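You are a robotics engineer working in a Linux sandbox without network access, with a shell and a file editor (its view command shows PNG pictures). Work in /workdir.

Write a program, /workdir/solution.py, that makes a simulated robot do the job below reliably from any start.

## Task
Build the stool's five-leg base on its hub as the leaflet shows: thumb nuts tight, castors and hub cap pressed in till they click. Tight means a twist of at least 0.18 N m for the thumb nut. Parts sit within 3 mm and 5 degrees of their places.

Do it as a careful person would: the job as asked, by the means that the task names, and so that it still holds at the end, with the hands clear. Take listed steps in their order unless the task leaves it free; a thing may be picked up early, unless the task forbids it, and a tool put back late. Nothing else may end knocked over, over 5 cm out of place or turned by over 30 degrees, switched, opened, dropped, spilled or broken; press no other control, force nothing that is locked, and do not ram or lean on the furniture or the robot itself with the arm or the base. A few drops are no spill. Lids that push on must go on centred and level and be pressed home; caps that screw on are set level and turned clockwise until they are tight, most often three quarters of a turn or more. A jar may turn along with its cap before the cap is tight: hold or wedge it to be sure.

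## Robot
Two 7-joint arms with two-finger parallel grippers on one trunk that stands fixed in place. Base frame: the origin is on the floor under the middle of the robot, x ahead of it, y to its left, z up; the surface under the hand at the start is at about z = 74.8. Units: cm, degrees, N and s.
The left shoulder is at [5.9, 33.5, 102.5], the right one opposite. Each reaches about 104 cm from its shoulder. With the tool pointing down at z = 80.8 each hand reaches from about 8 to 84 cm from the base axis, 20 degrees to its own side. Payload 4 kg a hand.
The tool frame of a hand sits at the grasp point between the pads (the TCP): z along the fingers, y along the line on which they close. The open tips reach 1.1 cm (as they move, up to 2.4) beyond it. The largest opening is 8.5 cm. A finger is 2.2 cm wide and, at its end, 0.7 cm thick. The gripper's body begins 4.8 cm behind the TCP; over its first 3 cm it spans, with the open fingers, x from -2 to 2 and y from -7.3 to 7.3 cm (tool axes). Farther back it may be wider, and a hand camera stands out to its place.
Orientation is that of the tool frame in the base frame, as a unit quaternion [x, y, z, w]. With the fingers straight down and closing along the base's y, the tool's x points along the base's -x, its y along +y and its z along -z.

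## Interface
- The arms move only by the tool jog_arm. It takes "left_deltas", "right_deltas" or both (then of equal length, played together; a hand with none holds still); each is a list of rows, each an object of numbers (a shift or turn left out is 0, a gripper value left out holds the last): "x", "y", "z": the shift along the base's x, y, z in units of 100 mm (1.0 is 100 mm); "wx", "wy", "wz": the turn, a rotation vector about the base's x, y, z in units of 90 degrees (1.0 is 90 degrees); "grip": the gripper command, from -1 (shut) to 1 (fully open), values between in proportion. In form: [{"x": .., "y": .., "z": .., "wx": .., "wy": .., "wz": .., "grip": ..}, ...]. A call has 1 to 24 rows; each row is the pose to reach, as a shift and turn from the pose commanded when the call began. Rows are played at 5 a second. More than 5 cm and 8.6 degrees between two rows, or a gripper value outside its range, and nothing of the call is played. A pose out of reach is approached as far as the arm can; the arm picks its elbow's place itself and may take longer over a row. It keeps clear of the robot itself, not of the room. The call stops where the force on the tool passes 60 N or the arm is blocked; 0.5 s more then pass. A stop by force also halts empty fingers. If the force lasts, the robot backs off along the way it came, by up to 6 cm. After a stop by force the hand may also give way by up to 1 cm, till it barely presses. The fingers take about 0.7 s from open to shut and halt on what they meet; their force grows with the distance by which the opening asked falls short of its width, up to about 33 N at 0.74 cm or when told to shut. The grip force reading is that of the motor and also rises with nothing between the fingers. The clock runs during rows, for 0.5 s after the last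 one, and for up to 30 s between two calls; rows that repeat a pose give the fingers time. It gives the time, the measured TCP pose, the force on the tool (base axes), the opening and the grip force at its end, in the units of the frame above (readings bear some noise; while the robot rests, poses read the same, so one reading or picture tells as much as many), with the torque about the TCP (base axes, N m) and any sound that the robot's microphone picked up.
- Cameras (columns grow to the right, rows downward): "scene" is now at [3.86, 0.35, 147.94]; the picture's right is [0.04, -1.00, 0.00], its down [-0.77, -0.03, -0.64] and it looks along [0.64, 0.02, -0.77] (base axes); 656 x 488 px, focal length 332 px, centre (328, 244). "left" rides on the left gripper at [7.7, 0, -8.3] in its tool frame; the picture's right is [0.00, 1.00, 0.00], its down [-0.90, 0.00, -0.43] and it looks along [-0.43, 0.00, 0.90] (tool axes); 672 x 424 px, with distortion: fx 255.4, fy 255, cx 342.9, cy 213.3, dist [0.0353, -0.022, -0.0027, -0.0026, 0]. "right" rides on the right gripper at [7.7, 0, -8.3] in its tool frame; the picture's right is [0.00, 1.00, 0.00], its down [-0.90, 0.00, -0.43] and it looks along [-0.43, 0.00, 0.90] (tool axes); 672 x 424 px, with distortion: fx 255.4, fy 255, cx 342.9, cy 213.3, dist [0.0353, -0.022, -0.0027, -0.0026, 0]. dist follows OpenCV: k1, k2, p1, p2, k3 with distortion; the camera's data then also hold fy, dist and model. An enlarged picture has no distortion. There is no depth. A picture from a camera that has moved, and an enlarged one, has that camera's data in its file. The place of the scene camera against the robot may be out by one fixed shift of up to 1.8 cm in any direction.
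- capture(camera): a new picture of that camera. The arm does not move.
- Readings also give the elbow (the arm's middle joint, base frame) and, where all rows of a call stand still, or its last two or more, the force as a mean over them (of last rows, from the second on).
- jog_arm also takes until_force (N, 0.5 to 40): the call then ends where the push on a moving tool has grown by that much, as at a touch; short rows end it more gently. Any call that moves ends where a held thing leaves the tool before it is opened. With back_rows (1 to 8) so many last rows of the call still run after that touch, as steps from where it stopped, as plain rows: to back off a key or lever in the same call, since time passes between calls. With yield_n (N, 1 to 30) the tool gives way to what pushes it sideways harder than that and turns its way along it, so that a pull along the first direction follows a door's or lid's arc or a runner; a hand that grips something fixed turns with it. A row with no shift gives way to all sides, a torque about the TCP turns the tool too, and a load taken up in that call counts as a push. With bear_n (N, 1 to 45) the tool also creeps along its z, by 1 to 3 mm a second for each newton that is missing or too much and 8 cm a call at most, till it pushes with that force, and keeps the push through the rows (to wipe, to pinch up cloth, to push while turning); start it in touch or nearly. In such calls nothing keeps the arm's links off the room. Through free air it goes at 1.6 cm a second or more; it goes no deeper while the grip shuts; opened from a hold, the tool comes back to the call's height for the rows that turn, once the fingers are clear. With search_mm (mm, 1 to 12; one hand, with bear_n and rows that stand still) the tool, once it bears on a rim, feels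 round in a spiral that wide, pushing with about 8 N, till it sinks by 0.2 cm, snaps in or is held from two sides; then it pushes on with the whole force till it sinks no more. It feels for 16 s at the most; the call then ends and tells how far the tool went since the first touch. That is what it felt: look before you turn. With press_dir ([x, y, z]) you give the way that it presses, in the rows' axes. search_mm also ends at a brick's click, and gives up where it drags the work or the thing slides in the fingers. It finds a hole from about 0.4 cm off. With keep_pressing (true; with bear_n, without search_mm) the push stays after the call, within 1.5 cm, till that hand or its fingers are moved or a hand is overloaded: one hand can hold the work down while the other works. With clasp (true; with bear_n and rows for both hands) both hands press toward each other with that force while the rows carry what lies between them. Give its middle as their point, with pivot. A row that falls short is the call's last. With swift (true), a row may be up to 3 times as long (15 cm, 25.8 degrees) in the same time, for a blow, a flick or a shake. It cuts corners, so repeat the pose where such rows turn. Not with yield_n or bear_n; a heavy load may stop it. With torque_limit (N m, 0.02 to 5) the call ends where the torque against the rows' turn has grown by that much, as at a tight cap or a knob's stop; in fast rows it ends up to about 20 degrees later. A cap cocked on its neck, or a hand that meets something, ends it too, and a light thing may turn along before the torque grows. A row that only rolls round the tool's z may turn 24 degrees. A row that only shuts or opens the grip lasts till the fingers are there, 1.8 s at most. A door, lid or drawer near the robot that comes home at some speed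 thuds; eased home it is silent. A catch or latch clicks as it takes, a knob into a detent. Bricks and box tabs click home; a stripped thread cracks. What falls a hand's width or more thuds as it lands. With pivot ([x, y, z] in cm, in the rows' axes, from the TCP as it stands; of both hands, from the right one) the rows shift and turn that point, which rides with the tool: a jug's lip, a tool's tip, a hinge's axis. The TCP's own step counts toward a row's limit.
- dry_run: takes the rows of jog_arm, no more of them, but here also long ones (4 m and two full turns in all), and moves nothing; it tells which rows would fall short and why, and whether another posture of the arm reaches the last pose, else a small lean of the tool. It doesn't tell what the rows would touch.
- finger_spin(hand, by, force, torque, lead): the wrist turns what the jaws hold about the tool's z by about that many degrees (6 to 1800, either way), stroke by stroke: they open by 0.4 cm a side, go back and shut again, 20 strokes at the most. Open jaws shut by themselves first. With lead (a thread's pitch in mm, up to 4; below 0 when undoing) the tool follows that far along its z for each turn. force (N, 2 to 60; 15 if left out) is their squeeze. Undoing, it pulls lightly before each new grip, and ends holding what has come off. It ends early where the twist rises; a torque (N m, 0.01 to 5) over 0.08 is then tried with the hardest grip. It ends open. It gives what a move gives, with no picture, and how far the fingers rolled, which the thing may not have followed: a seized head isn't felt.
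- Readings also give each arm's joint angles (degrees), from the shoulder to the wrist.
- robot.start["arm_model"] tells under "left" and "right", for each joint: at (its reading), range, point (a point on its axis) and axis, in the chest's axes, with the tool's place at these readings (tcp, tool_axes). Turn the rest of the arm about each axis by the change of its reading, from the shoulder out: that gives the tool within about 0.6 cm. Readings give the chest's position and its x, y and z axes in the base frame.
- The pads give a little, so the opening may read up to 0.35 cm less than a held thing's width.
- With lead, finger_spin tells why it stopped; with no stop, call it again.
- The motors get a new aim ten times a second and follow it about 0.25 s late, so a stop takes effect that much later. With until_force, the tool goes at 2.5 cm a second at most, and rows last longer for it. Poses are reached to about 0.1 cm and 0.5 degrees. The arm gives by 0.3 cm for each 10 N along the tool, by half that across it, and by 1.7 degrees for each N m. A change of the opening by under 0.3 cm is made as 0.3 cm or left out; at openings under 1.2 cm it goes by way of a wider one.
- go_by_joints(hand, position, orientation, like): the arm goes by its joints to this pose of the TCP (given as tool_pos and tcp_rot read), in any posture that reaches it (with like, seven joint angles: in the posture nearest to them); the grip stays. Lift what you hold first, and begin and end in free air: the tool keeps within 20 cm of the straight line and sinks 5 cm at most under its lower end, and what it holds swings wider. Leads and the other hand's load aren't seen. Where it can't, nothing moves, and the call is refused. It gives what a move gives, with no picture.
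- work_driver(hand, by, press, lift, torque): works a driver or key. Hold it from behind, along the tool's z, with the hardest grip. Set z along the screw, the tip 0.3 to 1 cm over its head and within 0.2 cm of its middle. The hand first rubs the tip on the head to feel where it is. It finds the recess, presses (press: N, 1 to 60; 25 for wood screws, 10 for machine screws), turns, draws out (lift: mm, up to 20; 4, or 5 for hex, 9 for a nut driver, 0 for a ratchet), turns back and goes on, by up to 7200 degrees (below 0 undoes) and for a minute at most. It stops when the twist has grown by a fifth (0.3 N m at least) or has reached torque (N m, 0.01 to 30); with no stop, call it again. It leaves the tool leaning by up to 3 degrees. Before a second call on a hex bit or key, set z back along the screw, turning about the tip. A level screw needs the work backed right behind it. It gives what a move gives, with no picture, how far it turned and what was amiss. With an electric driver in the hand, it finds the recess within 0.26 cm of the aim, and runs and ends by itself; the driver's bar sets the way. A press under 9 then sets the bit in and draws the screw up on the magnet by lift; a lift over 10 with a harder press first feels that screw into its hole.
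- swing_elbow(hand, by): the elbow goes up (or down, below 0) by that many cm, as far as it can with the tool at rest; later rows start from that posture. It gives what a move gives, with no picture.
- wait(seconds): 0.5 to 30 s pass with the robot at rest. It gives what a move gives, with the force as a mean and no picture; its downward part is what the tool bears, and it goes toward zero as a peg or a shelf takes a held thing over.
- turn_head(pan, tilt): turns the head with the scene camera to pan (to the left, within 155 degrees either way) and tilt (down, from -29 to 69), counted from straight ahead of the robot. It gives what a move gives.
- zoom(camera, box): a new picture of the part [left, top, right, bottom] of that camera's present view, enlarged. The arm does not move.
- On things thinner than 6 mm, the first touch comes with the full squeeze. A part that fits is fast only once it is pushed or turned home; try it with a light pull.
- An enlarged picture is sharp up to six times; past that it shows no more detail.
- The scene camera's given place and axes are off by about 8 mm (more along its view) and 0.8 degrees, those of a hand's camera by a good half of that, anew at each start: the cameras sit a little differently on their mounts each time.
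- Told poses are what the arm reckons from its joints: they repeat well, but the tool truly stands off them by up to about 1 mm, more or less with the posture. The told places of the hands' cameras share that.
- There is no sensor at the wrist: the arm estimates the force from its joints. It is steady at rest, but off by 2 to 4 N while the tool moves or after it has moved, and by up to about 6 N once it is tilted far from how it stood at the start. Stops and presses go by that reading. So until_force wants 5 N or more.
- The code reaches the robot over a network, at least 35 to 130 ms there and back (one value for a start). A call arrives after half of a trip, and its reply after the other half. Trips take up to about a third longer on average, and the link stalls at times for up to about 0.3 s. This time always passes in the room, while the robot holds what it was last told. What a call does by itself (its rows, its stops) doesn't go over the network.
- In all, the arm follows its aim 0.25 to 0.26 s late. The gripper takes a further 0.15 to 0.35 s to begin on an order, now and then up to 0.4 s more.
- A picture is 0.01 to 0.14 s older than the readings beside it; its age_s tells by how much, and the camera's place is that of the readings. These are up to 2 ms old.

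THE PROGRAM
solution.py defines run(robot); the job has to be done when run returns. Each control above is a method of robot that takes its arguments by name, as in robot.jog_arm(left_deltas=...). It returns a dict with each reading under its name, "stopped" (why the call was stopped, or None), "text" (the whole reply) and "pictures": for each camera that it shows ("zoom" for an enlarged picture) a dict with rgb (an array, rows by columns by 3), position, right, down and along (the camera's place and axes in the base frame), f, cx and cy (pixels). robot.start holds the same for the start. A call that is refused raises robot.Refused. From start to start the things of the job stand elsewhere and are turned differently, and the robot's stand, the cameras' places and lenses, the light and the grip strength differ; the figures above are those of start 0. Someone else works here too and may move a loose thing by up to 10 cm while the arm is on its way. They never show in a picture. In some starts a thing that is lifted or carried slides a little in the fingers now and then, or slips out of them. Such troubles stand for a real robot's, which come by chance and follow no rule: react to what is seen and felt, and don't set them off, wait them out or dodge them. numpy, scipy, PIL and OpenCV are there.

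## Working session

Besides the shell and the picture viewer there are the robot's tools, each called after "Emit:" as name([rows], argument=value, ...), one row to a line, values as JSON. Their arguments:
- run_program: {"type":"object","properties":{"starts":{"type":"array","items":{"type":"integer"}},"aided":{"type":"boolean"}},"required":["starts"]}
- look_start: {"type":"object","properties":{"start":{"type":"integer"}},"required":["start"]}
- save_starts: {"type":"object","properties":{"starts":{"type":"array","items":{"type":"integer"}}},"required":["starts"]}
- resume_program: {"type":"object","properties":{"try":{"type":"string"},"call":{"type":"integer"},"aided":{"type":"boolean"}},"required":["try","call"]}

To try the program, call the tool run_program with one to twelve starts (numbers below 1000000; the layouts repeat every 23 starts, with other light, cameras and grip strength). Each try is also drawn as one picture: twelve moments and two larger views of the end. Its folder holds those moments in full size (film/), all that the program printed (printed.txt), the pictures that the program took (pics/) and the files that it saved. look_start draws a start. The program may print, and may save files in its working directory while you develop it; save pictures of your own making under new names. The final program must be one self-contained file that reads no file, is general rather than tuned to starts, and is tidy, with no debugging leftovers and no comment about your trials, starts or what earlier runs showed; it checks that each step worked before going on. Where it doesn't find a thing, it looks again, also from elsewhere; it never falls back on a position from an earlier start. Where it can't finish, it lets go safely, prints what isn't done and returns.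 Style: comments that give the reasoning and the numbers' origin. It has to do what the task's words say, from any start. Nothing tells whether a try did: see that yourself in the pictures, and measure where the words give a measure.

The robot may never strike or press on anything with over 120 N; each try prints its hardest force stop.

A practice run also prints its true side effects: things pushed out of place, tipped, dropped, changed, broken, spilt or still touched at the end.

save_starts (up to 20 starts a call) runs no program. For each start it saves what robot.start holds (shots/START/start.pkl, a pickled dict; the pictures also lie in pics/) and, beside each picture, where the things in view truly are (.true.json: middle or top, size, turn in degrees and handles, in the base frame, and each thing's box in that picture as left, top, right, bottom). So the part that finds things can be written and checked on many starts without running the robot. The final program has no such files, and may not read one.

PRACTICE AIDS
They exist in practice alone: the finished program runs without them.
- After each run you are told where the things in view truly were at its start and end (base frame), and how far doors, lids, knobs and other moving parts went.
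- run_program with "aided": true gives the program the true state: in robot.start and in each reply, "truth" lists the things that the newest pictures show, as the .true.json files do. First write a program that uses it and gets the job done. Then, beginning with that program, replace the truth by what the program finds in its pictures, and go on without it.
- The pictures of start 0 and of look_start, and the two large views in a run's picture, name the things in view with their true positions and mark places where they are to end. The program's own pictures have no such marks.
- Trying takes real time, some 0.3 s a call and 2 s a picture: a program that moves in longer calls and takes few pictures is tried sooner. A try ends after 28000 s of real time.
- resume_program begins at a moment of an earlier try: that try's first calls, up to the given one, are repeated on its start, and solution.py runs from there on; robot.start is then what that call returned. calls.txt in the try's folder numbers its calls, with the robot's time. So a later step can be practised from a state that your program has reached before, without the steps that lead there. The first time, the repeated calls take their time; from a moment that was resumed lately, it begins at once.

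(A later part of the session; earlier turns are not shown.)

```bash
cd /workdir; ./mk.sh; cat dev/p00_head.py dev/p70_job.py
```

```text
2514 solution.py
unused local self lying
unused local self lift
unused local self lower
unused local self drive_home
unused local self let_go
unused local self attempt
"""Builds the five-leg base of a stool on its hub: legs, clamp ring, thumb nuts, castors, hub cap.

The cameras give no depth, so every thing is a small painted mesh that is fitted to the pictures. The head
finds what is on the table; the hand cameras, set right on the hub, then look at each part before it is
taken, while it hangs over its place, and after it has been let go. A planner chooses one move at a time
from what was last seen. A part that lies wrongly, that somebody has moved or that has slipped out of
the fingers is therefore no special case: it is stood up on the way, in the kit's rail or on the table.
"""

import collections
import contextlib
import copy
import functools
import itertools

import cv2
import numpy as np
from scipy import ndimage
from scipy.linalg import block_diag
from scipy.spatial.transform import Rotation


# ----------------------------------------------------------------------------------------------
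# The job
# ----------------------------------------------------------------------------------------------

# How far above its place a part first meets its counterpart, and how far above it a light push leaves it:
# a nut on the first thread, a castor or the cap on its catch.
ENTRY = {LEG: STUD_TOP, RING: TUBE_TOP - LEG_HEIGHT, NUT: STUD_TOP - LEG_HEIGHT - RING_PLATE,
         CASTOR: STEM_LENGTH, CAP: CAP_DEPTH}
SHORT_OF_HOME = {LEG: 0.3, RING: 0.3, NUT: 0.74, CASTOR: 0.55, CAP: 0.25}
PUSHES = {CASTOR: (24, 30), CAP: (15, 22, 30)}  # N; the task says that push fits take up to 30
TWIST = 0.26  # N m: the task's 0.18, and a margin for the error of the wrist's reading
TOLERANCE = 0.3, 5  # cm and degrees, from the task's text


def entry(kind, spot):
    """How far above a spot a part first meets something."""
    return ENTRY[kind] if spot.base else 0


def shows_at(scene, pictures, thing, T):
    """Whether the pictures together confirm that a thing is at a pose."""
    shown, length = np.sum([edge_evidence(scene, picture, thing, T) for picture in pictures], 0)
    return shown > SHOWN * length


def felt_hold(tool, hold, goal):
    """How a castor sits in the fingers, if its stem has gone part way into its hole and jammed there.

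    Whatever the hand had to go aside for that is put down to a turn about the line between the pads.
    """
    believed = carried(tool @ inverse(hold), STEM_MIDDLE)
    miss = carried(goal, STEM_MIDDLE) - believed
    if not 0 < -miss[2] < STEM_LENGTH - 0.5:
        return hold
    way = np.cross(tool[:3, 1], believed - tool[:3, 3])[:2]
    return hold @ turn(EY, -np.degrees(miss[:2] @ way / (way @ way)))


class Job:
    def __init__(self, robot):
        bearing = float(robot.start["head pan, tilt"][0])  # the head starts out looking at the work
        self.link, self.scene, self.head = Link(robot), Scene(bearing), Camera("scene")
        self.arms = [Arm(self.link, "left", bearing), Arm(self.link, "right", bearing)]
        self.planner = Planner(self.scene, self.arms)
        self.last_look = None  # the number of the hand's newest picture, if nothing has been moved since
        self.studied = []  # places that were studied since the last move
        self.setbacks = 0  # since a part was last seated
        self.sought = None  # how many things were known after the robot last looked everywhere

    def use(self, arm):
        """Only one arm is over the table at a time, and it starts afresh if it has wound itself up."""
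        for other in self.arms:
            if other is not arm or other.is_wound_up:
                other.park(self.planner.heights())

    def arm_for(self, point):
        """The nearer one of the arms that take part."""
        return min(self.planner.arms, key=lambda arm: np.linalg.norm(point - arm.shoulder))

    # Looking round

    def head_picture(self):
        """A picture of the whole table with the arms out of the way, enlarged in six parts."""
        scene = self.scene

        def boxes(picture):
            picture.set_balance(scene)
            scene.find_table(picture)
            picture.set_balance(scene)
            corners = picture.pixels(picture.slopes(np.column_stack([scene.table, np.full(4, scene.table_height)])))
            low, high = np.maximum(corners.min(0), 0), np.minimum(corners.max(0), picture.tiles[0][1].shape[1::-1])
            size = (high - low) / (3, 2)
            return [(low + size * k - 4, low + size * (k + np.ones(2)) + 4) for k in np.ndindex(3, 2)]

        self.use(None)
        return self.link.picture(self.head, boxes)

    def read_table(self, picture):
        """Finds the fixtures first, as their wood helps to balance the colours for the parts."""
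        self.scene.search(picture, FIXTURES, self.scene.middle, 70)
        picture.set_balance(self.scene)
        self.scene.refresh(picture, self.scene.middle, 65)

    def view(self, arm, point, distance, radius, side=None):
        """A picture of a point, from as nearly this side of it as is easy, or None if it can't be seen."""
        self.use(arm)
        heights = self.planner.heights()
        poses, cost = arm.viewpoints(point, distance, heights)
        if not len(poses):
            return None
        ways = unit(carried(poses, HAND_CAMERA) - point)
        if side is not None:
            hidden = heights.rise(point + np.arange(5.0, distance)[:, None, None] * ways).max(0) > 0
            cost += angle_between(ways, side) / 12 + 3 * hidden
        arm.travel(poses[np.argmin(cost)], heights)
        return arm.look(self.scene, point, radius)

    def look_everywhere(self):
        """With the head, and then with the hands from close by for as long as a part is missing."""
        self.read_table(self.head_picture())
        hub = self.scene.hub
        # Each look covers 15 cm round its point, so points 19 cm apart leave no gaps.
        points = carried(pose(hub) @ turn(EZ, self.scene.facing), square(7, 19).reshape(-1, 3))
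        points = points[self.scene.within_table(points) > 0]
        for point in sorted(points, key=lambda p: (self.arm_for(p).side, np.linalg.norm(p - hub))):
            if self.scene.missing(PARTS):
                picture = self.view(self.arm_for(point), point, 28, 15)
                if picture:
                    self.scene.refresh(picture, point, 13)
        self.sought = len(self.scene.things)

    def views_of_hub(self, arm):
        """Six pictures of the hub, from two distances, with the hand turned and leaning as differently as it can."""
        hub, heights, views = self.scene.hub, self.planner.heights(), []
        for distance in (29, 22) * 3:
            poses, cost = arm.viewpoints(hub, distance, heights)
            if views:
                cost -= np.min([angle_between(poses[:, :3, 0], T[:3, 0]) / 60
                                + angle_between(poses[:, :3, 2], T[:3, 2]) / 25 for T in views], 0)
            views += [poses[np.argmin(cost)]] if len(poses) else []
        self.use(arm)
        pictures = []
        for T in sorted(views, key=lambda T: arm.posture(T).roll):
            self.attempt(arm.travel, T, heights)  # if the arm falls short, a view from there serves as well
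            pictures.append(arm.look(self.scene, hub, 9))
        return pictures

    def calibrate(self, arm, first):
        """Finds where the hand's camera truly sits: only from its true place do all views of the hub agree.

        The first arm also fixes where the hub is, and the second how far its own reckoning is off from that.
        """
        scene, stand, pictures = self.scene, self.scene.stand, self.views_of_hub(arm)
        if first:
            # By the task's figures the head's camera may be 3 cm out, and a hand's by 0.7 cm and 0.7 degrees.
            T = fit(scene, pictures, stand, stand.pose, leeway(2, (0, 0, 2)), (4, 4, 3, 2, 1.5), count=200)
            self.move_hub(T)
            for picture in pictures:
                picture.set_balance(scene)
        T = fit(scene, pictures, stand, stand.pose, leeway(1, (0, 0, 1)) if first else leeway(0.2, 0),
                (2, 2, 1.5, 1, 0.7, 0.5, 0.3, 0.2, 0.15, 0.1, 0.1), leeway(0.7, 0.7), 500)
        if not shows_at(scene, pictures, stand, T):
            arm.camera.mount = np.eye(4)
            raise Setback(f"the {arm.name} camera's pictures of the hub don't agree")
        if first:
            self.move_hub(T)
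        else:
            arm.offset += (stand.pose - T)[:3, 3]

    def move_hub(self, T):
        """Corrects the hub's pose. What the head saw along with it is off by the same shift, but hardly turned."""
        scene = self.scene
        way = T[:3, 3] - scene.hub
        for thing in scene.things:
            thing.pose = T if thing.kind is STAND else pose(way) @ thing.pose
        scene.table, scene.table_height = scene.table + way[:2], scene.table_height + way[2]

    def measure(self, kit):
        """Castors will be stood in the kit's rail, so that has to be known as well as the hub."""
        arm, halves = self.arm_for(kit.centre), (kit.pose @ RAIL_HOLES[[1, 3]])[:, :3, 3]
        pictures = list(filter(None, (self.view(arm, half, 26, 15) for half in halves)))
        if pictures:
            spread = leeway((1, 1, 0), (0, 0, 1))
            kit.pose = fit(self.scene, pictures, kit, kit.pose, spread, (2, 1.4, 1, 0.7, 0.4, 0.25, 0.15), count=600)
            if not shows_at(self.scene, pictures, kit, kit.pose):
                raise Setback("the kit isn't where the head saw it")

    def get_ready(self, pan):
        """Finds the things on the table, with the head turned this way, and sets all three cameras right."""
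        scene = self.scene
        scene.things.clear()
        self.head.mount = np.eye(4)
        self.link.call("turn_head", pan=float(pan), tilt=50)
        picture = self.head_picture()
        self.read_table(picture)
        if not scene.all(STAND):
            raise Setback("the hub isn't to be seen")
        stand, seen_at = scene.stand, scene.hub
        # An arm that can hardly get a look at the hub takes no part. The nearer arm goes first.
        arms = [arm for arm in self.arms if len(arm.viewpoints(scene.hub, 29, self.planner.heights())[0]) > 5]
        if not arms:
            raise Setback("the hub is out of reach")
        self.planner.arms = sorted(arms, key=lambda arm: np.linalg.norm(scene.hub - arm.shoulder))
        for arm in self.planner.arms:
            self.calibrate(arm, arm is self.planner.arms[0])
        # With the hub known, the head's camera can be set right too, and its picture read again.
        self.head.mount = inverse(picture.told) @ pose(scene.hub - seen_at) @ picture.told
        fit(scene, [picture], stand, stand.pose, leeway(0, 0), (2, 1.4, 1, 0.7, 0.5, 0.3, 0.2), leeway(1, 0.7), 500)
        scene.things[:] = [stand]
        scene.find_table(picture)
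        self.read_table(picture)
        for kit in scene.all(KIT):
            self.measure(kit)

    # Moving a part

    def inspect(self, move):
        """Brings the hand to hover before a part and looks at it from there, since it may have been moved."""
        arm, thing = move.arm, move.thing
        self.use(arm)
        if not self.is_feasible(move):
            return
        if abs(arm.opening - move.width - move.spare) > 0.3:
            arm.grip(move.width + move.spare)
        if not self.attempt(arm.travel, move.pick @ shift(z=-HOVER), self.planner.heights()):
            self.planner.shunned.append((arm, move.pick))
            return
        picture = arm.look(self.scene, thing.centre, thing.kind.shape.radius + 2)
        self.last_look = picture.number
        self.scene.refresh(picture, thing.centre, 13)
        found = self.found_again(thing)
        if found and found.known:
            found.seen_in = self.last_look  # it may be hidden from here, but nothing speaks against it
        if found and not self.is_confirmed(found):
            if self.was_studied(found):
                self.planner.shunned.append((arm, move.pick))
            self.study(arm, found)

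    def found_again(self, thing):
        """The loose thing that stands for this one after a new look, or None."""
        distances = {other: np.linalg.norm(other.centre - thing.centre) for other in self.scene.loose(thing.kind)}
        return min((other for other in distances if distances[other] < 12), key=distances.get, default=None)

    def study(self, arm, thing):
        """Looks at a part from above and from both ends of its y axis, which for a castor is its axle."""
        self.studied.append(thing.centre)
        thing.known, radius = False, thing.kind.shape.radius + 2
        pictures = [self.view(arm, thing.centre, 21, radius, EZ)]
        if pictures[0]:
            self.scene.refresh(pictures[0], thing.centre, 13)
            thing = self.found_again(thing)
        if not (pictures[0] and thing):
            return
        for side in carried(turn(EZ, heading(thing.pose[:3, 1])) @ turn(EY, [55.0, -55]), EZ):
            with contextlib.suppress(Setback):  # if a view is out of reach, the others have to do
                pictures.append(self.view(arm, thing.centre, 21, radius, side))
        pictures = [picture for picture in pictures if picture and self.scene.in_view(picture, thing) > 0.3]
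        if pictures:
            self.scene.cross_check(pictures, thing)

    def study_one_of(self, things):
        """Studies the first of these that may yet be known better, and tells whether there was one."""
        thing = next((thing for thing in things if not (thing.known or self.was_studied(thing))), None)
        if thing:
            self.study(self.arm_for(thing.centre), thing)
        return thing is not None

    def was_studied(self, thing):
        return any(np.linalg.norm(place - thing.centre) < 3 for place in self.studied)

    def is_feasible(self, move):
        """Whether the robot agrees that the arm can make a move. If not, the pose that is to blame is shunned."""
        goal = move.spot.pose @ move.hold
        move.arm.raise_elbow(15)
        if move.arm.can_follow([move.pick, goal], self.planner.heights(move.thing)):
            return True
        reaches = move.arm.can_follow([move.pick], self.planner.heights(move.thing))
        self.planner.shunned += 2 * [(move.arm, goal if reaches else move.pick)]
        return False

    def is_confirmed(self, thing):
        """Whether the hand's last look showed a part well enough to take it."""
        # Only a castor that lies on a wheel's face or stands in the rail is sure to be read rightly from one side.
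        plain = thing.kind is not CASTOR or abs(thing.pose[2, 1]) > 0.7 or self.planner.hole_of(thing)
        return thing.seen_in == self.last_look and (thing.known or (plain and thing.trust > SURE))

    def reach_for(self, move):
        """Puts the open fingers round a part, and tells whether it lies between them as planned."""
< truncated lines 298-309 >
...part and tells whether that worked; if not, the hand is back where it hovered."""
        arm = move.arm
        if self.reach_for(move):
            arm.grip(0)
            # The fingers stop at the part's width, give or take the pads' 0.3 cm, only if they have it as planned.
            if abs(arm.opening - move.width) < 0.3:
                return True
            arm.grip(move.width + move.spare)
        arm.move(move.pick @ shift(z=-HOVER))
        return False

    def lift(self, arm, height):
        """Pulls lightly on what the hand holds, and tells whether it came along."""
        return arm.feel_to(shift(z=height) @ arm.tool, 11)

    def find_in_hand(self, arm, thing, picture):
        """Where the picture shows the held part."""
        scene, kind, tool, believed = self.scene, thing.kind, arm.tool, thing.pose
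        # The pads fix the part along their line. It can slide between them, most easily downward, and turn
        # about that line; but a castor's turn can't be told from the wheels' side, where its stem is hidden.
        # A leg that was picked askew may have been turned square.
        told = not (kind is CASTOR and arm.hold[0, 0] > 0.7)
        little = leeway((0.08, 0.04, 0.15), (0.7, 1.5 * told, 2), tool, tool)
        much = leeway((0.4, 0.05, 0.7), (10 if kind is LEG else 3, 10 * told, 5), tool, tool)
        changes = [np.eye(4), pose(1.2 * (tool[:3, 1] * tool[2, 1] - EZ))]
        if kind is CASTOR and told:
            # A push on its stem turns it easily, and its wheel then looks much the same as before.
            pads = tool @ shift(z=fingertip(arm.opening) - 0.8)
            changes.extend(pads @ turn(EY, [15.0, -15, 30, -30, 45, -45]) @ inverse(pads))
        poses = [fit(scene, [picture], thing, believed, little, (0.3, 0.2, 0.12, 0.08))]
        poses += [fit(scene, [picture], thing, T @ believed, much, (1, 1, 0.7, 0.4, 0.2, 0.12, 0.08)) for T in changes]
        shares = np.array([edge_share(scene, picture, thing, T) for T in poses])
        if shares.max() < (0.42 if kind is CASTOR else 0.3):  # a castor's wheel alone gives 0.3, however it is turned
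            raise Setback(f"the {kind.name} doesn't sit in the fingers as it should")
        # A freer fit always finds a few more edges, so it has to be clearly better.
        return poses[np.argmax(shares - np.minimum(0.08 * np.arange(len(poses)), 0.1))]

    def sight_in(self, arm, thing, spot):
        """From one picture over the spot, finds how the part sits in the fingers, and gives where it has to go."""
        scene, kind = self.scene, thing.kind
        thing.pose = arm.tool @ inverse(arm.hold)
        picture = arm.look(scene, (thing.centre + spot.pose[:3, 3]) / 2, kind.shape.radius + 3)
        thing.pose = self.find_in_hand(arm, thing, picture)
        arm.hold = inverse(thing.pose) @ arm.tool
        goal = spot.pose
        if spot.base:
            # The arm's own reckoning is up to a millimetre out, and differently so in each posture.
            base, spread = spot.base, leeway((0.12, 0.12, 0.03), (0, 0, 0.15))
            seen = fit(scene, [picture.cropped()], base, base.pose, spread, (0.3, 0.2, 0.12, 0.08), count=1200)
            goal = seen @ inverse(base.pose) @ goal
        if kind in (NUT, CAP):
            goal = goal @ turn(EZ, step_of(inverse(goal) @ thing.pose)[5])
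        return goal

    def lower(self, arm, kind, goal, spot):
        """Sets a part down lightly, and tells whether it has gone as deep as it should."""
        def gap():
            return (arm.tool - home)[2, 3]

        home = goal @ arm.hold
        # A part that has turned in the fingers may need a pose that the hand can't take.
        if lean_of(home) > STEEPEST + 5 or not arm.feel_exactly_to(shift(z=entry(kind, spot) + 0.5) @ home):
            raise Setback(f"the {kind.name} can't be brought over its place")
        # A stop needs 5 N or more to be told from the reading's error; short rows keep the touch gentle.
        arm.move(shift(z=-0.3) @ home, 0.17, until_force=6)
        if spot.base and gap() > SHORT_OF_HOME[kind]:
            arm.push(8, search_mm=3)
            if kind is CASTOR:
                # The hand turns as it gives way in the search, so it is turned back about the stem.
                stem = pose(carried(arm.tool @ inverse(arm.hold), STEM_MIDDLE))
                arm.move(stem @ turn(EZ, step_of(home @ inverse(arm.tool))[5]) @ inverse(stem) @ arm.tool)
            # The rail has no catch: a castor that stops short of home there, or beyond, has turned in the fingers.
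            return -0.4 < gap() < SHORT_OF_HOME[kind] if is_seat(spot) else abs(gap()) < 0.22
        # A castor that meets nothing on its way down has gone by the side of its hole.
        return not (spot.base and kind is CASTOR and gap() < -0.18)

    def press_home(self, arm, kind):
        """Presses a castor or the cap till it clicks, and tells whether it did."""
        for force in PUSHES[kind]:
            if self.link.has_heard(CATCHING):
                return True
            arm.push(force)
        return self.link.has_heard(CATCHING)

    def drive_home(self, arm, kind, spot):
        """Gives the full push to a castor or cap that has caught in its seat unheard."""
        if is_seat(spot) and kind in PUSHES:
            arm.push(PUSHES[kind][-1])

    def tighten(self, arm):
        """Spins a nut down, and tells whether it became tight."""
        arm.gripping = False  # the spin ends with the fingers open
        # The nut has six turns to go at 1 mm a turn, and a call makes two or more.
        for _ in range(5):
            reply = self.link.call("finger_spin", hand=arm.name, by=1800, lead=1.0, torque=TWIST, force=15)
            if "torque" in (reply["stopped"] or ""):
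                return True
        return False

    def let_go(self, arm, width):
        """Opens the fingers a little and backs off along them."""
        if arm.opening < width + LETTING_GO - 0.3:
            arm.grip(width + LETTING_GO)
        arm.move(arm.tool @ shift(z=-HOVER), 0.8)

    def deliver(self, move, spot):
        """Carries the held part to a spot and puts it there, looking anew before each of three attempts."""
        arm, thing, kind = move.arm, move.thing, move.thing.kind
        push_fit, above = is_seat(spot) and kind in PUSHES, shift(z=entry(kind, spot) + CLEARANCE)
        load = carried(inverse(arm.hold), kind.shape.edge_points[::5])
        arm.travel(above @ spot.pose @ arm.hold, self.planner.heights(thing), load)
        for _ in range(3):
            goal = self.sight_in(arm, thing, spot)
            self.link.sounds.difference_update(CATCHING)
            if self.lower(arm, kind, goal, spot) and (not push_fit or self.press_home(arm, kind)):
                break
            height = (above @ goal @ arm.hold - arm.tool)[2, 3]
            if kind is CASTOR:
                arm.hold = felt_hold(arm.tool, arm.hold, goal)
            if not self.lift(arm, height):
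                self.drive_home(arm, kind, spot)  # it has caught after all
                break
        else:
            raise Setback(f"the {kind.name} doesn't go in")
        self.leave(move, spot, goal, *TOLERANCE)

    def leave(self, move, spot, goal, length, degrees):
        """Tightens a nut, lets go of the part, and looks whether it is within so many cm and degrees of its goal."""
        arm, thing = move.arm, move.thing
        fast = is_seat(spot) and (thing.kind is not NUT or self.tighten(arm))
        self.let_go(arm, move.width)
        thing.pose, thing.trust = goal, SURE
        picture = arm.look(self.scene, thing.centre, thing.kind.shape.radius + 2.5)
        self.last_look = picture.number
        if fast and self.sits_at(picture, thing, goal, length, degrees):
            thing.pose, thing.fixed, self.setbacks = spot.pose, True, 0
            self.planner.visited.clear()
        else:
            self.planner.visited.append(thing.centre)
        self.scene.refresh(picture, thing.centre, 13)

    def sits_at(self, picture, thing, goal, length, degrees):
        """Whether the picture shows a part within so many cm and degrees of a pose."""
        T = fit(self.scene, [picture], thing, goal, leeway((0.2, 0.2, 0.3), 3), (0.6, 0.4, 0.25, 0.15, 0.1))
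        away, turned = np.linalg.norm(carried(T - goal, thing.kind.shape.middle)), turned_apart(thing.kind, T, goal)
        return away < length and turned < degrees and shows_at(self.scene, [picture], thing, T)

    def transfer(self, move):
        """Makes a move with the hand that hovers before its part. What won't go in is set down in the open."""
        arm, thing, planner = move.arm, move.thing, self.planner
        origin = planner.hole_of(thing) or Spot(thing.pose, None)
        if not self.is_feasible(move):
            return
        self.last_look, self.studied = None, []
        if not self.take(move):
            planner.shunned.append((arm, move.pick))
            return
        arm.hold, thing.trust, thing.known = move.hold, 0, False
        if not self.lift(arm, 1.5):
            self.leave_stuck(move)
            return
        try:
            self.deliver(move, move.spot)
        except Setback as setback:
            if not arm.holds_something:
                raise
            print(f"{setback}; it is set down to be taken anew")
            planner.shunned += [(arm, move.pick), (arm, move.spot.pose @ move.hold)]
            self.deliver(move, planner.refuge(move) or origin)
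            self.study(arm, thing)

    def leave_stuck(self, move):
        """A part that doesn't come along is wedged, or has caught in its seat and is now driven fully home."""
        arm, thing = move.arm, move.thing
        spot = self.planner.seat_of(thing) or Spot(thing.pose, None)
        arm.move(move.pick)
        if thing.kind is CASTOR and is_seat(spot):
            arm.feel_to(spot.pose @ move.hold)  # it may have been swivelled by a touch
        self.planner.shunned.append((arm, move.pick))
        self.drive_home(arm, thing.kind, spot)
        self.leave(move, spot, spot.pose, 0.6, 10)

    def let_go_safely(self):
        """Any hand that still holds a part sets it down where it is; then the hands rise."""
        for arm in self.arms:
            if not arm.is_at(arm.parking, 1, 5):
                if arm.holds_something:
                    arm.move(shift(z=self.scene.table_height - arm.tool[2, 3]) @ arm.tool, 0.3, until_force=6)
                    arm.grip(arm.opening + LETTING_GO)
                arm.move(shift(z=max(0, self.scene.table_height + 14 - arm.tool[2, 3])) @ arm.tool)

    # The whole

    def unfinished(self):
        """The kinds of part that aren't all in place yet, in the leaflet's order."""
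        return [kind for kind in PARTS if sum(thing.fixed for thing in self.scene.all(kind)) < kind.count]

    def review(self):
        """Looks at the base from above, and takes any part that is no longer in its seat for loose."""
        hub = self.scene.hub
        picture = self.view(self.arm_for(hub), hub, 36, 22, EZ)
        if not picture:
            return
        # The ring's shiny plate shows too few edges from here; the nuts couldn't sit rightly without it.
        for thing in [thing for thing in self.scene.things if thing.fixed and thing.kind in (LEG, NUT, CASTOR, CAP)]:
            # A castor's turn is seen to about 2 degrees from here, so 3 keep it within the task's 5.
            limits = 0.5, 3 if thing.kind is CASTOR else 10
            if self.scene.in_view(picture, thing) > 0.5 and not self.sits_at(picture, thing, thing.pose, *limits):
                print(f"a {thing.kind.name} is no longer in its seat")
                thing.fixed, thing.trust = False, 0
        self.scene.refresh(picture, hub, 22)

    def mind_catches(self, move):
        """If a push fit was heard to come apart during a move, those near its ends have to be pressed in again."""
        if self.link.has_heard(UNCATCHING):
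            ends = np.array([move.pick[:3, 3], move.spot.pose[:3, 3]])
            for thing in self.scene.things:
                near = np.linalg.norm(ends - thing.centre, axis=1).min() < 12  # the hand's half span, and a castor
                if near and thing.fixed and thing.kind in PUSHES and thing is not move.thing:
                    thing.fixed, thing.trust = False, 0

    def step(self):
        """Plans from what is known, and then either looks at the part that is next or moves it."""
        if self.scene.missing(PARTS) and len(self.scene.things) != self.sought:
            self.look_everywhere()
        kind, loose = self.unfinished()[0], self.scene.loose()
        # A part that was hardly recognised may really lie elsewhere, and be in the way there.
        if self.study_one_of(thing for thing in loose if thing.trust < DOUBTFUL):
            return
        move = self.planner.next_move(kind)
        if move is None:
            # A part may only seem to be beyond help because its pose was misread.
            if self.study_one_of(thing for thing in loose if thing.kind is kind or self.planner.is_clutter(thing)):
                return
            self.planner.shunned.clear()
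            raise Setback(f"there is no way to go on with the {kind.name}")
        if self.is_confirmed(move.thing) and is_poised(move.arm, move.pick):
            try:
                self.transfer(move)
            finally:
                self.mind_catches(move)
        else:
            self.inspect(move)
        if kind not in self.unfinished():
            self.review()

    def attempt(self, action, *arguments):
        """Does something, and tells whether it went without a setback."""
        try:
            action(*arguments)
        except (Setback, ValueError) as setback:  # numpy raises the latter if there is nothing to reckon with
            print(setback)
            return False
        return True

    def build(self):
        """Works till the base is built or there is no getting further. After a setback it looks round afresh."""
        if not any(self.attempt(self.get_ready, pan) for pan in self.scene.bearing + np.array([0, -15, 15])):
            return
        # A part takes two steps a move and seldom more than three moves; the limits only end a vain circle.
        for _ in range(300):
            if not self.unfinished() or self.setbacks > 10:
                break
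            if not self.attempt(self.step):
                self.setbacks += 1
                self.attempt(self.let_go_safely)
                self.attempt(self.look_everywhere)


def run(robot):
    job = Job(robot)
    job.build()
    job.attempt(job.let_go_safely)
    job.attempt(job.use, None)
    for kind in job.unfinished():
        left = kind.count - sum(thing.fixed for thing in job.scene.all(kind))
        print(f"Not done: {kind.name}, {left} of {kind.count} not in place")
    if not job.unfinished():
        print("The base is built.")
```

Emit:
run_program(starts=[129,130,131,133,134,135,136,137,150], aided=true)

```text
start 129: the program ran to its end; ended at 2266 s after 850 calls; force stops 0; side effects: none; picture: runs/027_start129/film.png
truly, at the start (base frame, cm): stool leg middle [37.1, 43.9, 75.2], turned -94.0 degrees; stool leg middle [43.8, 43.3, 75.2], turned -93.0 degrees; stool leg middle [49.7, 42.3, 75.2], turned -92.0 degrees; stool leg middle [64.4, 45.3, 75.2], turned -106.0 degrees; stool leg middle [52.0, 30.8, 75.2], turned -177.0 degrees; clamp ring middle [41.0, -24.8, 76.2], turned -65.0 degrees; thumb nut middle [76.5, -26.1, 75.2], turned 38.0 degrees; stool castor middle [34.7, -9.6, 76.5], turned -62.0 degrees; thumb nut middle [62.0, -3.5, 75.2], turned 104.0 degrees; stool castor middle [53.7, -0.7, 77.4], turned -150.0 degrees; thumb nut middle [69.0, -6.2, 75.2], turned 17.0 degrees; stool castor middle [58.3, -40.3, 76.2], turned 38.0 degrees; thumb nut middle [58.2, -9.7, 75.1], turned -154.0 degrees; stool castor middle [66.8, 19.8, 76.8], turned 141.0 degrees; thumb nut middle [68.5, 0.4, 75.2], turned -67.0 degrees; stool castor middle [63.6, -19.7, 77.0], turned 122.0 degrees
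truly, at the end (base frame, cm): stool leg middle [40.8, 2.8, 78.8], turned -144.0 degrees; stool leg middle [53.6, 20.4, 78.8], turned 72.0 degrees; stool leg middle [40.8, 16.2, 78.8], turned 144.0 degrees; stool leg middle [61.5, 9.5, 78.8], turned 0.0 degrees; stool leg middle [53.6, -1.4, 78.8], turned -72.0 degrees; clamp ring middle [50.0, 9.5, 80.6], turned -90.0 degrees; thumb nut middle [51.6, 14.5, 81.6], turned 133.0 degrees; stool castor middle [56.1, 28.1, 81.4], turned 71.0 degrees; thumb nut middle [51.6, 4.6, 81.6], turned -1.0 degrees; stool castor middle [34.2, 21.0, 81.4], turned 144.0 degrees; thumb nut middle [45.8, 12.6, 81.6], turned 31.0 degrees; stool castor middle [34.2, -2.0, 81.4], turned -144.0 degrees; thumb nut middle [45.8, 6.5, 81.6], turned 11.0 degrees; stool castor middle [69.6, 9.5, 81.4], turned 0.0 degrees; thumb nut middle [55.2, 9.5, 81.6], turned -113.0 degrees; stool castor middle [56.1, -9.1, 81.4], turned -72.0 degrees
The base is built.

start 130: the program ran to its end; ended at 2227 s after 756 calls; force stops 0; side effects: none; picture: runs/027_start130/film.png
truly, at the start (base frame, cm): stool leg middle [73.9, 48.4, 75.2], turned -58.0 degrees; stool leg middle [42.4, 42.7, 75.2], turned 30.0 degrees; stool leg middle [47.9, 31.0, 75.2], turned 8.0 degrees; stool leg middle [61.3, 50.4, 75.2], turned -95.0 degrees; stool leg middle [70.3, 30.3, 75.2], turned -28.0 degrees; clamp ring middle [46.6, -27.4, 76.2], turned -77.0 degrees; thumb nut middle [58.0, -26.4, 76.0], turned -15.0 degrees; stool castor middle [72.2, -3.0, 76.2], turned 18.0 degrees; thumb nut middle [68.6, -25.6, 76.0], turned 76.0 degrees; stool castor middle [53.7, -4.9, 77.4], turned 22.0 degrees; thumb nut middle [55.6,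 -39.4, 75.2], turned -122.0 degrees; stool castor middle [37.2, -11.7, 76.2], turned -94.0 degrees; thumb nut middle [79.8, -24.4, 75.2], turned 153.0 degrees; stool castor middle [62.1, 17.0, 77.4], turned 157.0 degrees; thumb nut middle [45.7, -8.1, 75.2], turned 137.0 degrees; stool castor middle [77.3, -16.4, 76.2], turned -23.0 degrees
truly, at the end (base frame, cm): stool leg middle [58.5, -1.4, 78.8], turned -72.0 degrees; stool leg middle [45.8, 2.8, 78.8], turned -144.0 degrees; stool leg middle [58.6, 20.4, 78.8], turned 72.0 degrees; stool leg middle [45.7, 16.2, 78.8], turned 144.0 degrees; stool leg middle [66.4, 9.5, 78.8], turned 0.0 degrees; clamp ring middle [55.0, 9.5, 80.6], turned -18.0 degrees; thumb nut middle [56.6, 4.6, 81.6], turned -101.0 degrees; stool castor middle [39.3, -2.0, 81.4], turned -144.0 degrees; thumb nut middle [50.8, 12.6, 81.6], turned 128.0 degrees; stool castor middle [39.1, 21.0, 81.4], turned 144.0 degrees; thumb nut middle [60.2, 9.5, 81.6], turned 14.0 degrees; stool castor middle [61.0, -9.1, 81.4], turned -72.0 degrees; thumb nut middle [56.6, 14.4, 81.6], turned -176.0 degrees; stool castor middle [61.1, 28.1, 81.4], turned 72.0 degrees; thumb nut middle [50.8, 6.4, 81.6], turned 106.0 degrees; stool castor middle [74.5, 9.5, 81.4], turned 0.0 degrees
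The base is built.

start 131: the program ran to its end; ended at 2521 s after 992 calls; force stops 0; side effects: sb castor3 on the floor; picture: runs/027_start131/film.png
truly, at the start (base frame, cm): stool leg middle [39.0, 43.5, 75.2], turned -87.0 degrees; stool leg middle [47.7, 46.8, 75.2], turned -106.0 degrees; stool leg middle [53.6, 28.8, 75.2], turned -156.0 degrees; stool leg middle [59.6, 44.9, 75.2], turned -57.0 degrees; stool leg middle [75.6, 49.9, 75.2], turned 48.0 degrees; clamp ring middle [54.8, -26.8, 76.1], turned -67.0 degrees; thumb nut middle [58.2, -11.9, 76.0], turned -165.0 degrees; stool castor middle [45.5, 12.4, 77.4], turned 159.0 degrees; thumb nut middle [69.7, -29.6, 76.0], turned -22.0 degrees; stool castor middle [57.7, -1.0, 77.4], turned 99.0 degrees; thumb nut middle [67.3, -17.9, 76.0], turned -45.0 degrees; stool castor middle [40.8, -9.1, 76.2], turned -121.0 degrees; thumb nut middle [91.2, -31.8, 75.2], turned -142.0 degrees; stool castor middle [71.2, -4.8, 76.2], turned -27.0 degrees; thumb nut middle [81.5, -19.2, 75.2], turned 33.0 degrees; stool castor middle [77.2, -27.4, 76.4], turned -56.0 degrees
truly, at the end (base frame, cm): stool leg middle [45.7, 2.7, 78.8], turned -144.0 degrees; stool leg middle [45.7, 16.2, 78.8], turned 144.0 degrees; stool leg middle [58.6, -1.4, 78.8], turned -72.0 degrees; stool leg middle [58.5, 20.4, 78.8], turned 72.0 degrees; stool leg middle [66.4, 9.5, 78.8], turned 0.0 degrees; clamp ring middle [55.0, 9.5, 80.6], turned -18.0 degrees; thumb nut middle [50.8, 12.6, 81.6], turned 145.0 degrees; stool castor middle [61.1, -9.1, 81.4], turned -72.0 degrees; thumb nut middle [50.8, 6.5, 81.6], turned 71.0 degrees; stool castor middle [39.1, 21.0, 81.4], turned 144.0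 degrees; thumb nut middle [56.6, 4.6, 81.6], turned 91.0 degrees; thumb nut middle [56.6, 14.5, 81.6], turned -172.0 degrees; stool castor middle [61.1, 28.1, 81.4], turned 72.0 degrees; thumb nut middle [60.2, 9.5, 81.6], turned -5.0 degrees; stool castor middle [39.2, -2.1, 81.4], turned -143.0 degrees; hub cap middle [68.1, -36.4, 75.4], turned 15.0 degrees
a part slipped out of the fingers
there is no way to go on with the castor
there is no way to go on with the castor
there is no way to go on with the castor
there is no way to go on with the castor
there is no way to go on with the castor
there is no way to go on with the castor
there is no way to go on with the castor
there is no way to go on with the castor
there is no way to go on with the castor
there is no way to go on with the castor
there is no way to go on with the castor
Not done: castor, 1 of 5 not in place
Not done: hub cap, 1 of 1 not in place

start 133: the program ran to its end; ended at 2172 s after 773 calls; force stops 0; side effects: none; picture: runs/027_start133/film.png
truly, at the start (base frame, cm): stool leg middle [70.0, 38.8, 75.2], turned 93.0 degrees; stool leg middle [33.4, 37.7, 75.2], turned 117.0 degrees; stool leg middle [43.8, 31.5, 75.2], turned -97.0 degrees; stool leg middle [56.4, 15.0, 75.2], turned -61.0 degrees; stool leg middle [56.1, 33.6, 75.2], turned -155.0 degrees; clamp ring middle [44.5, -33.5, 76.1], turned -92.0 degrees; thumb nut middle [70.8, -40.7, 75.2], turned -159.0 degrees; stool castor middle [35.4, -19.9, 76.5], turned 47.0 degrees; thumb nut middle [62.4, -14.3, 75.2], turned 83.0 degrees; stool castor middle [72.3, -29.9, 76.2], turned -48.0 degrees; thumb nut middle [27.0, -15.1, 75.2], turned 59.0 degrees; stool castor middle [62.3, -8.6,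 76.5], turned -166.0 degrees; thumb nut middle [59.9, -19.0, 75.2], turned -69.0 degrees; stool castor middle [37.1, -8.0, 77.4], turned -54.0 degrees; thumb nut middle [54.9, -18.4, 75.2], turned -170.0 degrees; stool castor middle [61.0, -29.9, 77.0], turned 46.0 degrees
truly, at the end (base frame, cm): stool leg middle [48.6, 10.4, 78.8], turned 72.0 degrees; stool leg middle [56.4, -0.5, 78.8], turned 0.0 degrees; stool leg middle [35.8, 6.3, 78.8], turned 144.0 degrees; stool leg middle [48.5, -11.4, 78.8], turned -72.0 degrees; stool leg middle [35.8, -7.2, 78.8], turned -144.0 degrees; clamp ring middle [45.1, -0.5, 80.6], turned 126.0 degrees; thumb nut middle [46.6, 4.5, 81.6], turned -172.0 degrees; stool castor middle [29.2, -12.0, 81.4], turned -145.0 degrees; thumb nut middle [46.6, -5.4, 81.6], turned 73.0 degrees; stool castor middle [51.1, 18.1, 81.4], turned 72.0 degrees; thumb nut middle [40.8, -3.5, 81.6], turned -114.0 degrees; stool castor middle [29.2, 11.0, 81.4], turned 144.0 degrees; thumb nut middle [50.2, -0.5, 81.6], turned 152.0 degrees; stool castor middle [51.0, -19.1, 81.4], turned -72.0 degrees; thumb nut middle [40.8, 2.6, 81.6], turned 152.0 degrees; stool castor middle [64.5, -0.5, 81.4], turned 0.0 degrees
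The base is built.

start 134: the program ran to its end; ended at 2903 s after 1134 calls; force stops 0; side effects: none; picture: runs/027_start134/film.png
truly, at the start (base frame, cm): stool leg middle [42.5, 39.3, 75.2], turned -87.0 degrees; stool leg middle [49.7, 49.6, 75.2], turned -90.0 degrees; stool leg middle [54.9, 47.3, 75.2], turned -92.0 degrees; stool leg middle [62.4, 42.0, 75.2], turned -77.0 degrees; stool leg middle [73.2, 43.7, 75.2], turned -116.0 degrees; clamp ring middle [46.4, -20.5, 76.2], turned -66.0 degrees; thumb nut middle [46.3, -1.3, 75.2], turned 16.0 degrees; stool castor middle [47.5, 8.1, 77.4], turned 66.0 degrees; thumb nut middle [61.4, -35.1, 75.2], turned 75.0 degrees; stool castor middle [82.3, -18.0, 76.2], turned 68.0 degrees; thumb nut middle [66.1, -1.8, 75.2], turned 130.0 degrees; stool castor middle [44.7, 20.1, 77.4], turned 73.0 degrees; thumb nut middle [62.8, -13.6, 76.0], turned 143.0 degrees; stool castor middle [64.0, 9.2, 77.4], turned 56.0 degrees; thumb nut middle [78.0, 4.5, 75.2], turned -104.0 degrees; stool castor middle [51.4, -4.5, 76.5], turned 102.0 degrees
truly, at the end (base frame, cm): stool leg middle [45.7, 21.2, 78.8], turned 144.0 degrees; stool leg middle [58.6, 3.5, 78.8], turned -72.0 degrees; stool leg middle [66.5, 14.5, 78.8], turned 0.0 degrees; stool leg middle [58.6, 25.5, 78.8], turned 72.0 degrees; stool leg middle [45.7, 7.8, 78.8], turned -144.0 degrees; clamp ring middle [55.0, 14.5, 80.6], turned -18.0 degrees; thumb nut middle [50.8, 11.4, 81.6], turned -1.0 degrees; stool castor middle [39.1, 25.9, 81.4], turned 145.0 degrees; thumb nut middle [60.2, 14.5, 81.6], turned 100.0 degrees; stool castor middle [74.6, 14.5, 81.4], turned 0.0 degrees; thumb nut middle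 [50.8, 17.6, 81.6], turned -96.0 degrees; stool castor middle [39.1, 3.1, 81.4], turned -146.0 degrees; thumb nut middle [56.6, 9.6, 81.6], turned 103.0 degrees; stool castor middle [61.1, 33.2, 81.4], turned 70.0 degrees; thumb nut middle [56.6, 19.4, 81.6], turned 104.0 degrees; stool castor middle [61.2, -4.1, 81.4], turned -71.0 degrees
a part slipped out of the fingers
the castor doesn't go in; it is set down to be taken anew
a part slipped out of the fingers
the castor doesn't go in; it is set down to be taken anew
The base is built.

start 135: the program ran to its end; ended at 2526 s after 1038 calls; force stops 0; side effects: none; picture: runs/027_start135/film.png
truly, at the start (base frame, cm): stool leg middle [34.4, 25.1, 75.2], turned -86.0 degrees; stool leg middle [40.6, 31.1, 75.2], turned -94.0 degrees; stool leg middle [39.1, 13.3, 75.2], turned -3.0 degrees; stool leg middle [54.5, 34.4, 75.2], turned -87.0 degrees; stool leg middle [66.5, 20.9, 75.2], turned -107.0 degrees; clamp ring middle [41.2, -43.0, 76.2], turned -70.0 degrees; thumb nut middle [32.8, -21.0, 75.2], turned -91.0 degrees; stool castor middle [60.1, -11.4, 77.4], turned -175.0 degrees; thumb nut middle [79.2, -45.6, 75.2], turned 91.0 degrees; stool castor middle [80.3, -34.7, 76.2], turned -4.0 degrees; thumb nut middle [74.0, -40.5, 75.2], turned 155.0 degrees; stool castor middle [63.0, -55.1, 76.2], turned 109.0 degrees; thumb nut middle [37.5, -22.5, 75.2], turned 37.0 degrees; stool castor middle [62.7, -24.6, 76.2], turned -159.0 degrees; thumb nut middle [70.1, -21.8, 75.2], turned -130.0 degrees; stool castor middle [63.4, -36.8, 77.0], turned 157.0 degrees
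truly, at the end (base frame, cm): stool leg middle [40.7, 1.3, 78.8], turned 144.0 degrees; stool leg middle [53.6, -16.4, 78.8], turned -72.0 degrees; stool leg middle [53.5, 5.5, 78.8], turned 72.0 degrees; stool leg middle [61.5, -5.5, 78.8], turned 0.0 degrees; stool leg middle [40.7, -12.2, 78.8], turned -144.0 degrees; clamp ring middle [50.0, -5.5, 80.6], turned 126.0 degrees; thumb nut middle [51.6, -0.5, 81.6], turned 127.0 degrees; stool castor middle [34.2, 6.0, 81.4], turned 144.0 degrees; thumb nut middle [45.8, -2.4, 81.6], turned -31.0 degrees; stool castor middle [56.1, -24.1, 81.4], turned -72.0 degrees; thumb nut middle [55.2, -5.5, 81.6], turned 79.0 degrees; stool castor middle [69.6, -5.5, 81.4], turned 1.0 degrees; thumb nut middle [45.8, -8.5, 81.6], turned 148.0 degrees; stool castor middle [34.1, -17.0, 81.4], turned -144.0 degrees; thumb nut middle [51.6, -10.4, 81.6], turned -126.0 degrees; stool castor middle [56.0, 13.2, 81.4], turned 72.0 degrees
a part slipped out of the fingers
a part slipped out of the fingers
a part slipped out of the fingers
The base is built.

start 136: the program ran to its end; ended at 2639 s after 1020 calls; force stops 0; side effects: none; picture: runs/027_start136/film.png
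truly, at the start (base frame, cm): stool leg middle [38.0, 32.8, 75.2], turned 90.0 degrees; stool leg middle [46.3, 33.3, 75.2], turned -80.0 degrees; stool leg middle [53.8, 41.1, 75.2], turned -95.0 degrees; stool leg middle [68.4, 26.2, 75.2], turned 76.0 degrees; stool leg middle [75.8, 26.2, 75.2], turned -91.0 degrees; clamp ring middle [46.5, -28.3, 76.2], turned -76.0 degrees; thumb nut middle [38.6, -11.3, 75.2], turned 120.0 degrees; stool castor middle [47.3, -1.0, 77.4], turned -153.0 degrees; thumb nut middle [59.7, -45.8, 75.2], turned 110.0 degrees; stool castor middle [65.4, -28.5, 77.0], turned 92.0 degrees; thumb nut middle [80.7, -24.8, 75.2], turned 151.0 degrees; stool castor middle [40.4, 9.1, 77.4], turned -163.0 degrees; thumb nut middle [78.7, -5.5, 75.2], turned 34.0 degrees; stool castor middle [67.1, 3.6, 77.4], turned 151.0 degrees; thumb nut middle [44.3, -14.3, 75.2], turned -90.0 degrees; stool castor middle [79.7, -31.2, 76.2], turned 94.0 degrees
truly, at the end (base frame, cm): stool leg middle [58.5, -6.4, 78.8], turned -72.0 degrees; stool leg middle [45.8, 11.3, 78.8], turned 144.0 degrees; stool leg middle [45.8, -2.2, 78.8], turned -144.0 degrees; stool leg middle [58.5, 15.5, 78.8], turned 72.0 degrees; stool leg middle [66.6, 4.5, 78.8], turned 0.0 degrees; clamp ring middle [55.1, 4.6, 80.6], turned -18.0 degrees; thumb nut middle [56.6, -0.4, 81.6], turned -106.0 degrees; stool castor middle [39.2, -7.0, 81.4], turned -145.0 degrees; thumb nut middle [56.6, 9.5, 81.6], turned 9.0 degrees; stool castor middle [61.0, 23.2, 81.4], turned 72.0 degrees; thumb nut middle [50.8, 7.6, 81.6], turned -138.0 degrees; stool castor middle [61.0, -14.1, 81.4], turned -72.0 degrees; thumb nut middle [60.2, 4.5, 81.6], turned 170.0 degrees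; stool castor middle [39.2, 16.1, 81.4], turned 144.0 degrees; thumb nut middle [50.8, 1.5, 81.6], turned -81.0 degrees; stool castor middle [74.7, 4.6, 81.4], turned 0.0 degrees
a part slipped out of the fingers
a part slipped out of the fingers
The base is built.

start 137: the program ran to its end; ended at 2399 s after 892 calls; force stops 0; side effects: none; picture: runs/027_start137/film.png
truly, at the start (base frame, cm): stool leg middle [39.6, 38.1, 75.2], turned -95.0 degrees; stool leg middle [46.8, 28.5, 75.2], turned -89.0 degrees; stool leg middle [80.8, 37.6, 75.2], turned -70.0 degrees; stool leg middle [64.3, 34.3, 75.2], turned -98.0 degrees; stool leg middle [73.0, 18.3, 75.2], turned -93.0 degrees; clamp ring middle [51.2, -31.6, 76.1], turned -86.0 degrees; thumb nut middle [76.7, -1.5, 75.2], turned -48.0 degrees; stool castor middle [36.2, -0.2, 76.4], turned 75.0 degrees; thumb nut middle [83.8, -23.8, 75.2], turned 105.0 degrees; stool castor middle [43.2, -14.6, 76.2], turned 121.0 degrees; thumb nut middle [55.7, -45.9, 75.2], turned -177.0 degrees; stool castor middle [61.4, 12.8, 77.4], turned -44.0 degrees; thumb nut middle [61.9, -24.6, 76.0], turned 137.0 degrees; stool castor middle [63.3, -13.8, 76.2], turned 95.0 degrees; thumb nut middle [82.5, -37.0, 75.2], turned -177.0 degrees; stool castor middle [64.6, 1.2, 77.4], turned 127.0 degrees
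truly, at the end (base frame, cm): stool leg middle [58.6, 15.4, 78.8], turned 72.0 degrees; stool leg middle [45.7, 11.2, 78.8], turned 144.0 degrees; stool leg middle [58.6, -6.4, 78.8], turned -72.0 degrees; stool leg middle [45.7, -2.3, 78.8], turned -144.0 degrees; stool leg middle [66.5, 4.5, 78.8], turned 0.0 degrees; clamp ring middle [55.0, 4.5, 80.6], turned -18.0 degrees; thumb nut middle [50.8, 1.4, 81.6], turned -82.0 degrees; stool castor middle [39.2, 16.0, 81.4], turned 144.0 degrees; thumb nut middle [56.6, 9.4, 81.6], turned 124.0 degrees; stool castor middle [39.2, -7.1, 81.4], turned -144.0 degrees; thumb nut middle [50.8, 7.6, 81.6], turned 89.0 degrees; stool castor middle [61.1, -14.1, 81.4], turned -71.0 degrees; thumb nut middle [56.6, -0.4, 81.6], turned 152.0 degrees; stool castor middle [61.1, 23.1, 81.4], turned 72.0 degrees; thumb nut middle [60.2, 4.5, 81.6], turned -125.0 degrees; stool castor middle [74.6, 4.6, 81.4], turned 0.0 degrees
a part slipped out of the fingers
The base is built.

start 150: the program ran to its end; ended at 2762 s after 1092 calls; force stops 0; side effects: none; picture: runs/027_start150/film.png
truly, at the start (base frame, cm): stool leg middle [34.6, 38.4, 75.2], turned 90.0 degrees; stool leg middle [41.6, 27.0, 75.2], turned 79.0 degrees; stool leg middle [48.0, 30.1, 75.2], turned 90.0 degrees; stool leg middle [55.7, 25.0, 75.2], turned -95.0 degrees; stool leg middle [68.6, 33.0, 75.2], turned -176.0 degrees; clamp ring middle [41.3, -39.7, 76.2], turned -73.0 degrees; thumb nut middle [65.7, -19.5, 75.2], turned -46.0 degrees; stool castor middle [49.8, -17.8, 77.4], turned -14.0 degrees; thumb nut middle [74.4, -41.7, 75.2], turned -32.0 degrees; stool castor middle [41.8, -10.5, 77.4], turned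 -155.0 degrees; thumb nut middle [60.2, -22.7, 75.3], turned -134.0 degrees; stool castor middle [58.6, -5.6, 77.4], turned 148.0 degrees; thumb nut middle [36.1, -22.6, 75.2], turned 89.0 degrees; stool castor middle [56.6, -31.7, 78.1], turned 59.0 degrees; thumb nut middle [48.8, -26.0, 75.2], turned -39.0 degrees; stool castor middle [68.7, -11.3, 76.4], turned -115.0 degrees
truly, at the end (base frame, cm): stool leg middle [61.5, -5.5, 78.8], turned 0.0 degrees; stool leg middle [53.6, 5.5, 78.8], turned 72.0 degrees; stool leg middle [40.8, -12.3, 78.8], turned -144.0 degrees; stool leg middle [40.7, 1.2, 78.8], turned 144.0 degrees; stool leg middle [53.6, -16.5, 78.8], turned -71.0 degrees; clamp ring middle [50.0, -5.5, 80.6], turned -162.0 degrees; thumb nut middle [51.6, -10.4, 81.6], turned -9.0 degrees; stool castor middle [34.1, 6.0, 81.4], turned 144.0 degrees; thumb nut middle [55.2, -5.5, 81.6], turned 87.0 degrees; stool castor middle [34.2, -17.0, 81.4], turned -144.0 degrees; thumb nut middle [51.6, -0.5, 81.6], turned -129.0 degrees; stool castor middle [69.6, -5.5, 81.4], turned -1.0 degrees; thumb nut middle [45.8, -2.4, 81.6], turned 135.0 degrees; stool castor middle [56.1, 13.2, 81.4], turned 72.0 degrees; thumb nut middle [45.8, -8.5, 81.6], turned 71.0 degrees; stool castor middle [56.1, -24.1, 81.4], turned -72.0 degrees
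the right arm fell short of a pose
a part slipped out of the fingers
a part slipped out of the fingers
a part slipped out of the fingers
The base is built.
```

```bash
cd /workdir; cat ev.sh; grep -n -i "slip\|thud" runs/027_start131/printed.txt | head -20; grep -n -i "slip\|thud\|left the" runs/027_start131/calls.txt | head; python tmp/audit.py 027 2>&1 | tail -40
```

```text
#!/bin/bash
# ev.sh run start [from] [lines]: events from call number on, shortened
f=$(printf "runs/%03d_start%s/log.txt" $1 $2)
awk -v a=${3:-0} '{n=substr($1,2)+0} n>=a' $f | sed -E 's/ t[0-9]+ +/ /; s/thumb nut/nut/g; s/\[ +/[/g; s/ +/ /g; s/; the commanded pose.*//; s/the twist at the wrist rose to the torque asked for/TIGHT/; s/0\.0+\b/0/g; s/-?0\. /0 /g' | head -${4:-40} | cut -c1-${5:-190}
1:a part slipped out of the fingers
027_start129
    unmapped castor [ 58 -40  76] #192-634
027_start130
027_start131
    moved castor [47.4, -14.5, 78.6]->[68.3, 45.1, 1.4] #587
027_start133
027_start134
    moved clamp ring [46.4, -20.5, 76.2]->[54.6, 8.9, 81.6] #394
    moved castor [74.9, 43.1, 76.2]->[75.4, 45.1, 76.2] #846
027_start135
    moved clamp ring [41.2, -43.0, 76.2]->[47.0, -14.4, 80.9] #364
    moved castor [49.8, -30.0, 78.6]->[50.6, -30.6, 78.6] #589
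    moved castor [65.0, -29.1, 78.6]->[63.9, -17.6, 76.4] #657
027_start136
    moved castor [65.4, -28.5, 77.0]->[65.6, -28.0, 77.0] #589
    moved castor [74.9, 40.9, 76.2]->[71.3, 28.8, 76.2] #747
027_start137
027_start150
    moved castor [59.5, -31.6, 78.6]->[61.2, -38.8, 78.1] #656
    moved castor [65.3, -28.8, 78.6]->[61.0, -21.2, 77.9] #791
```

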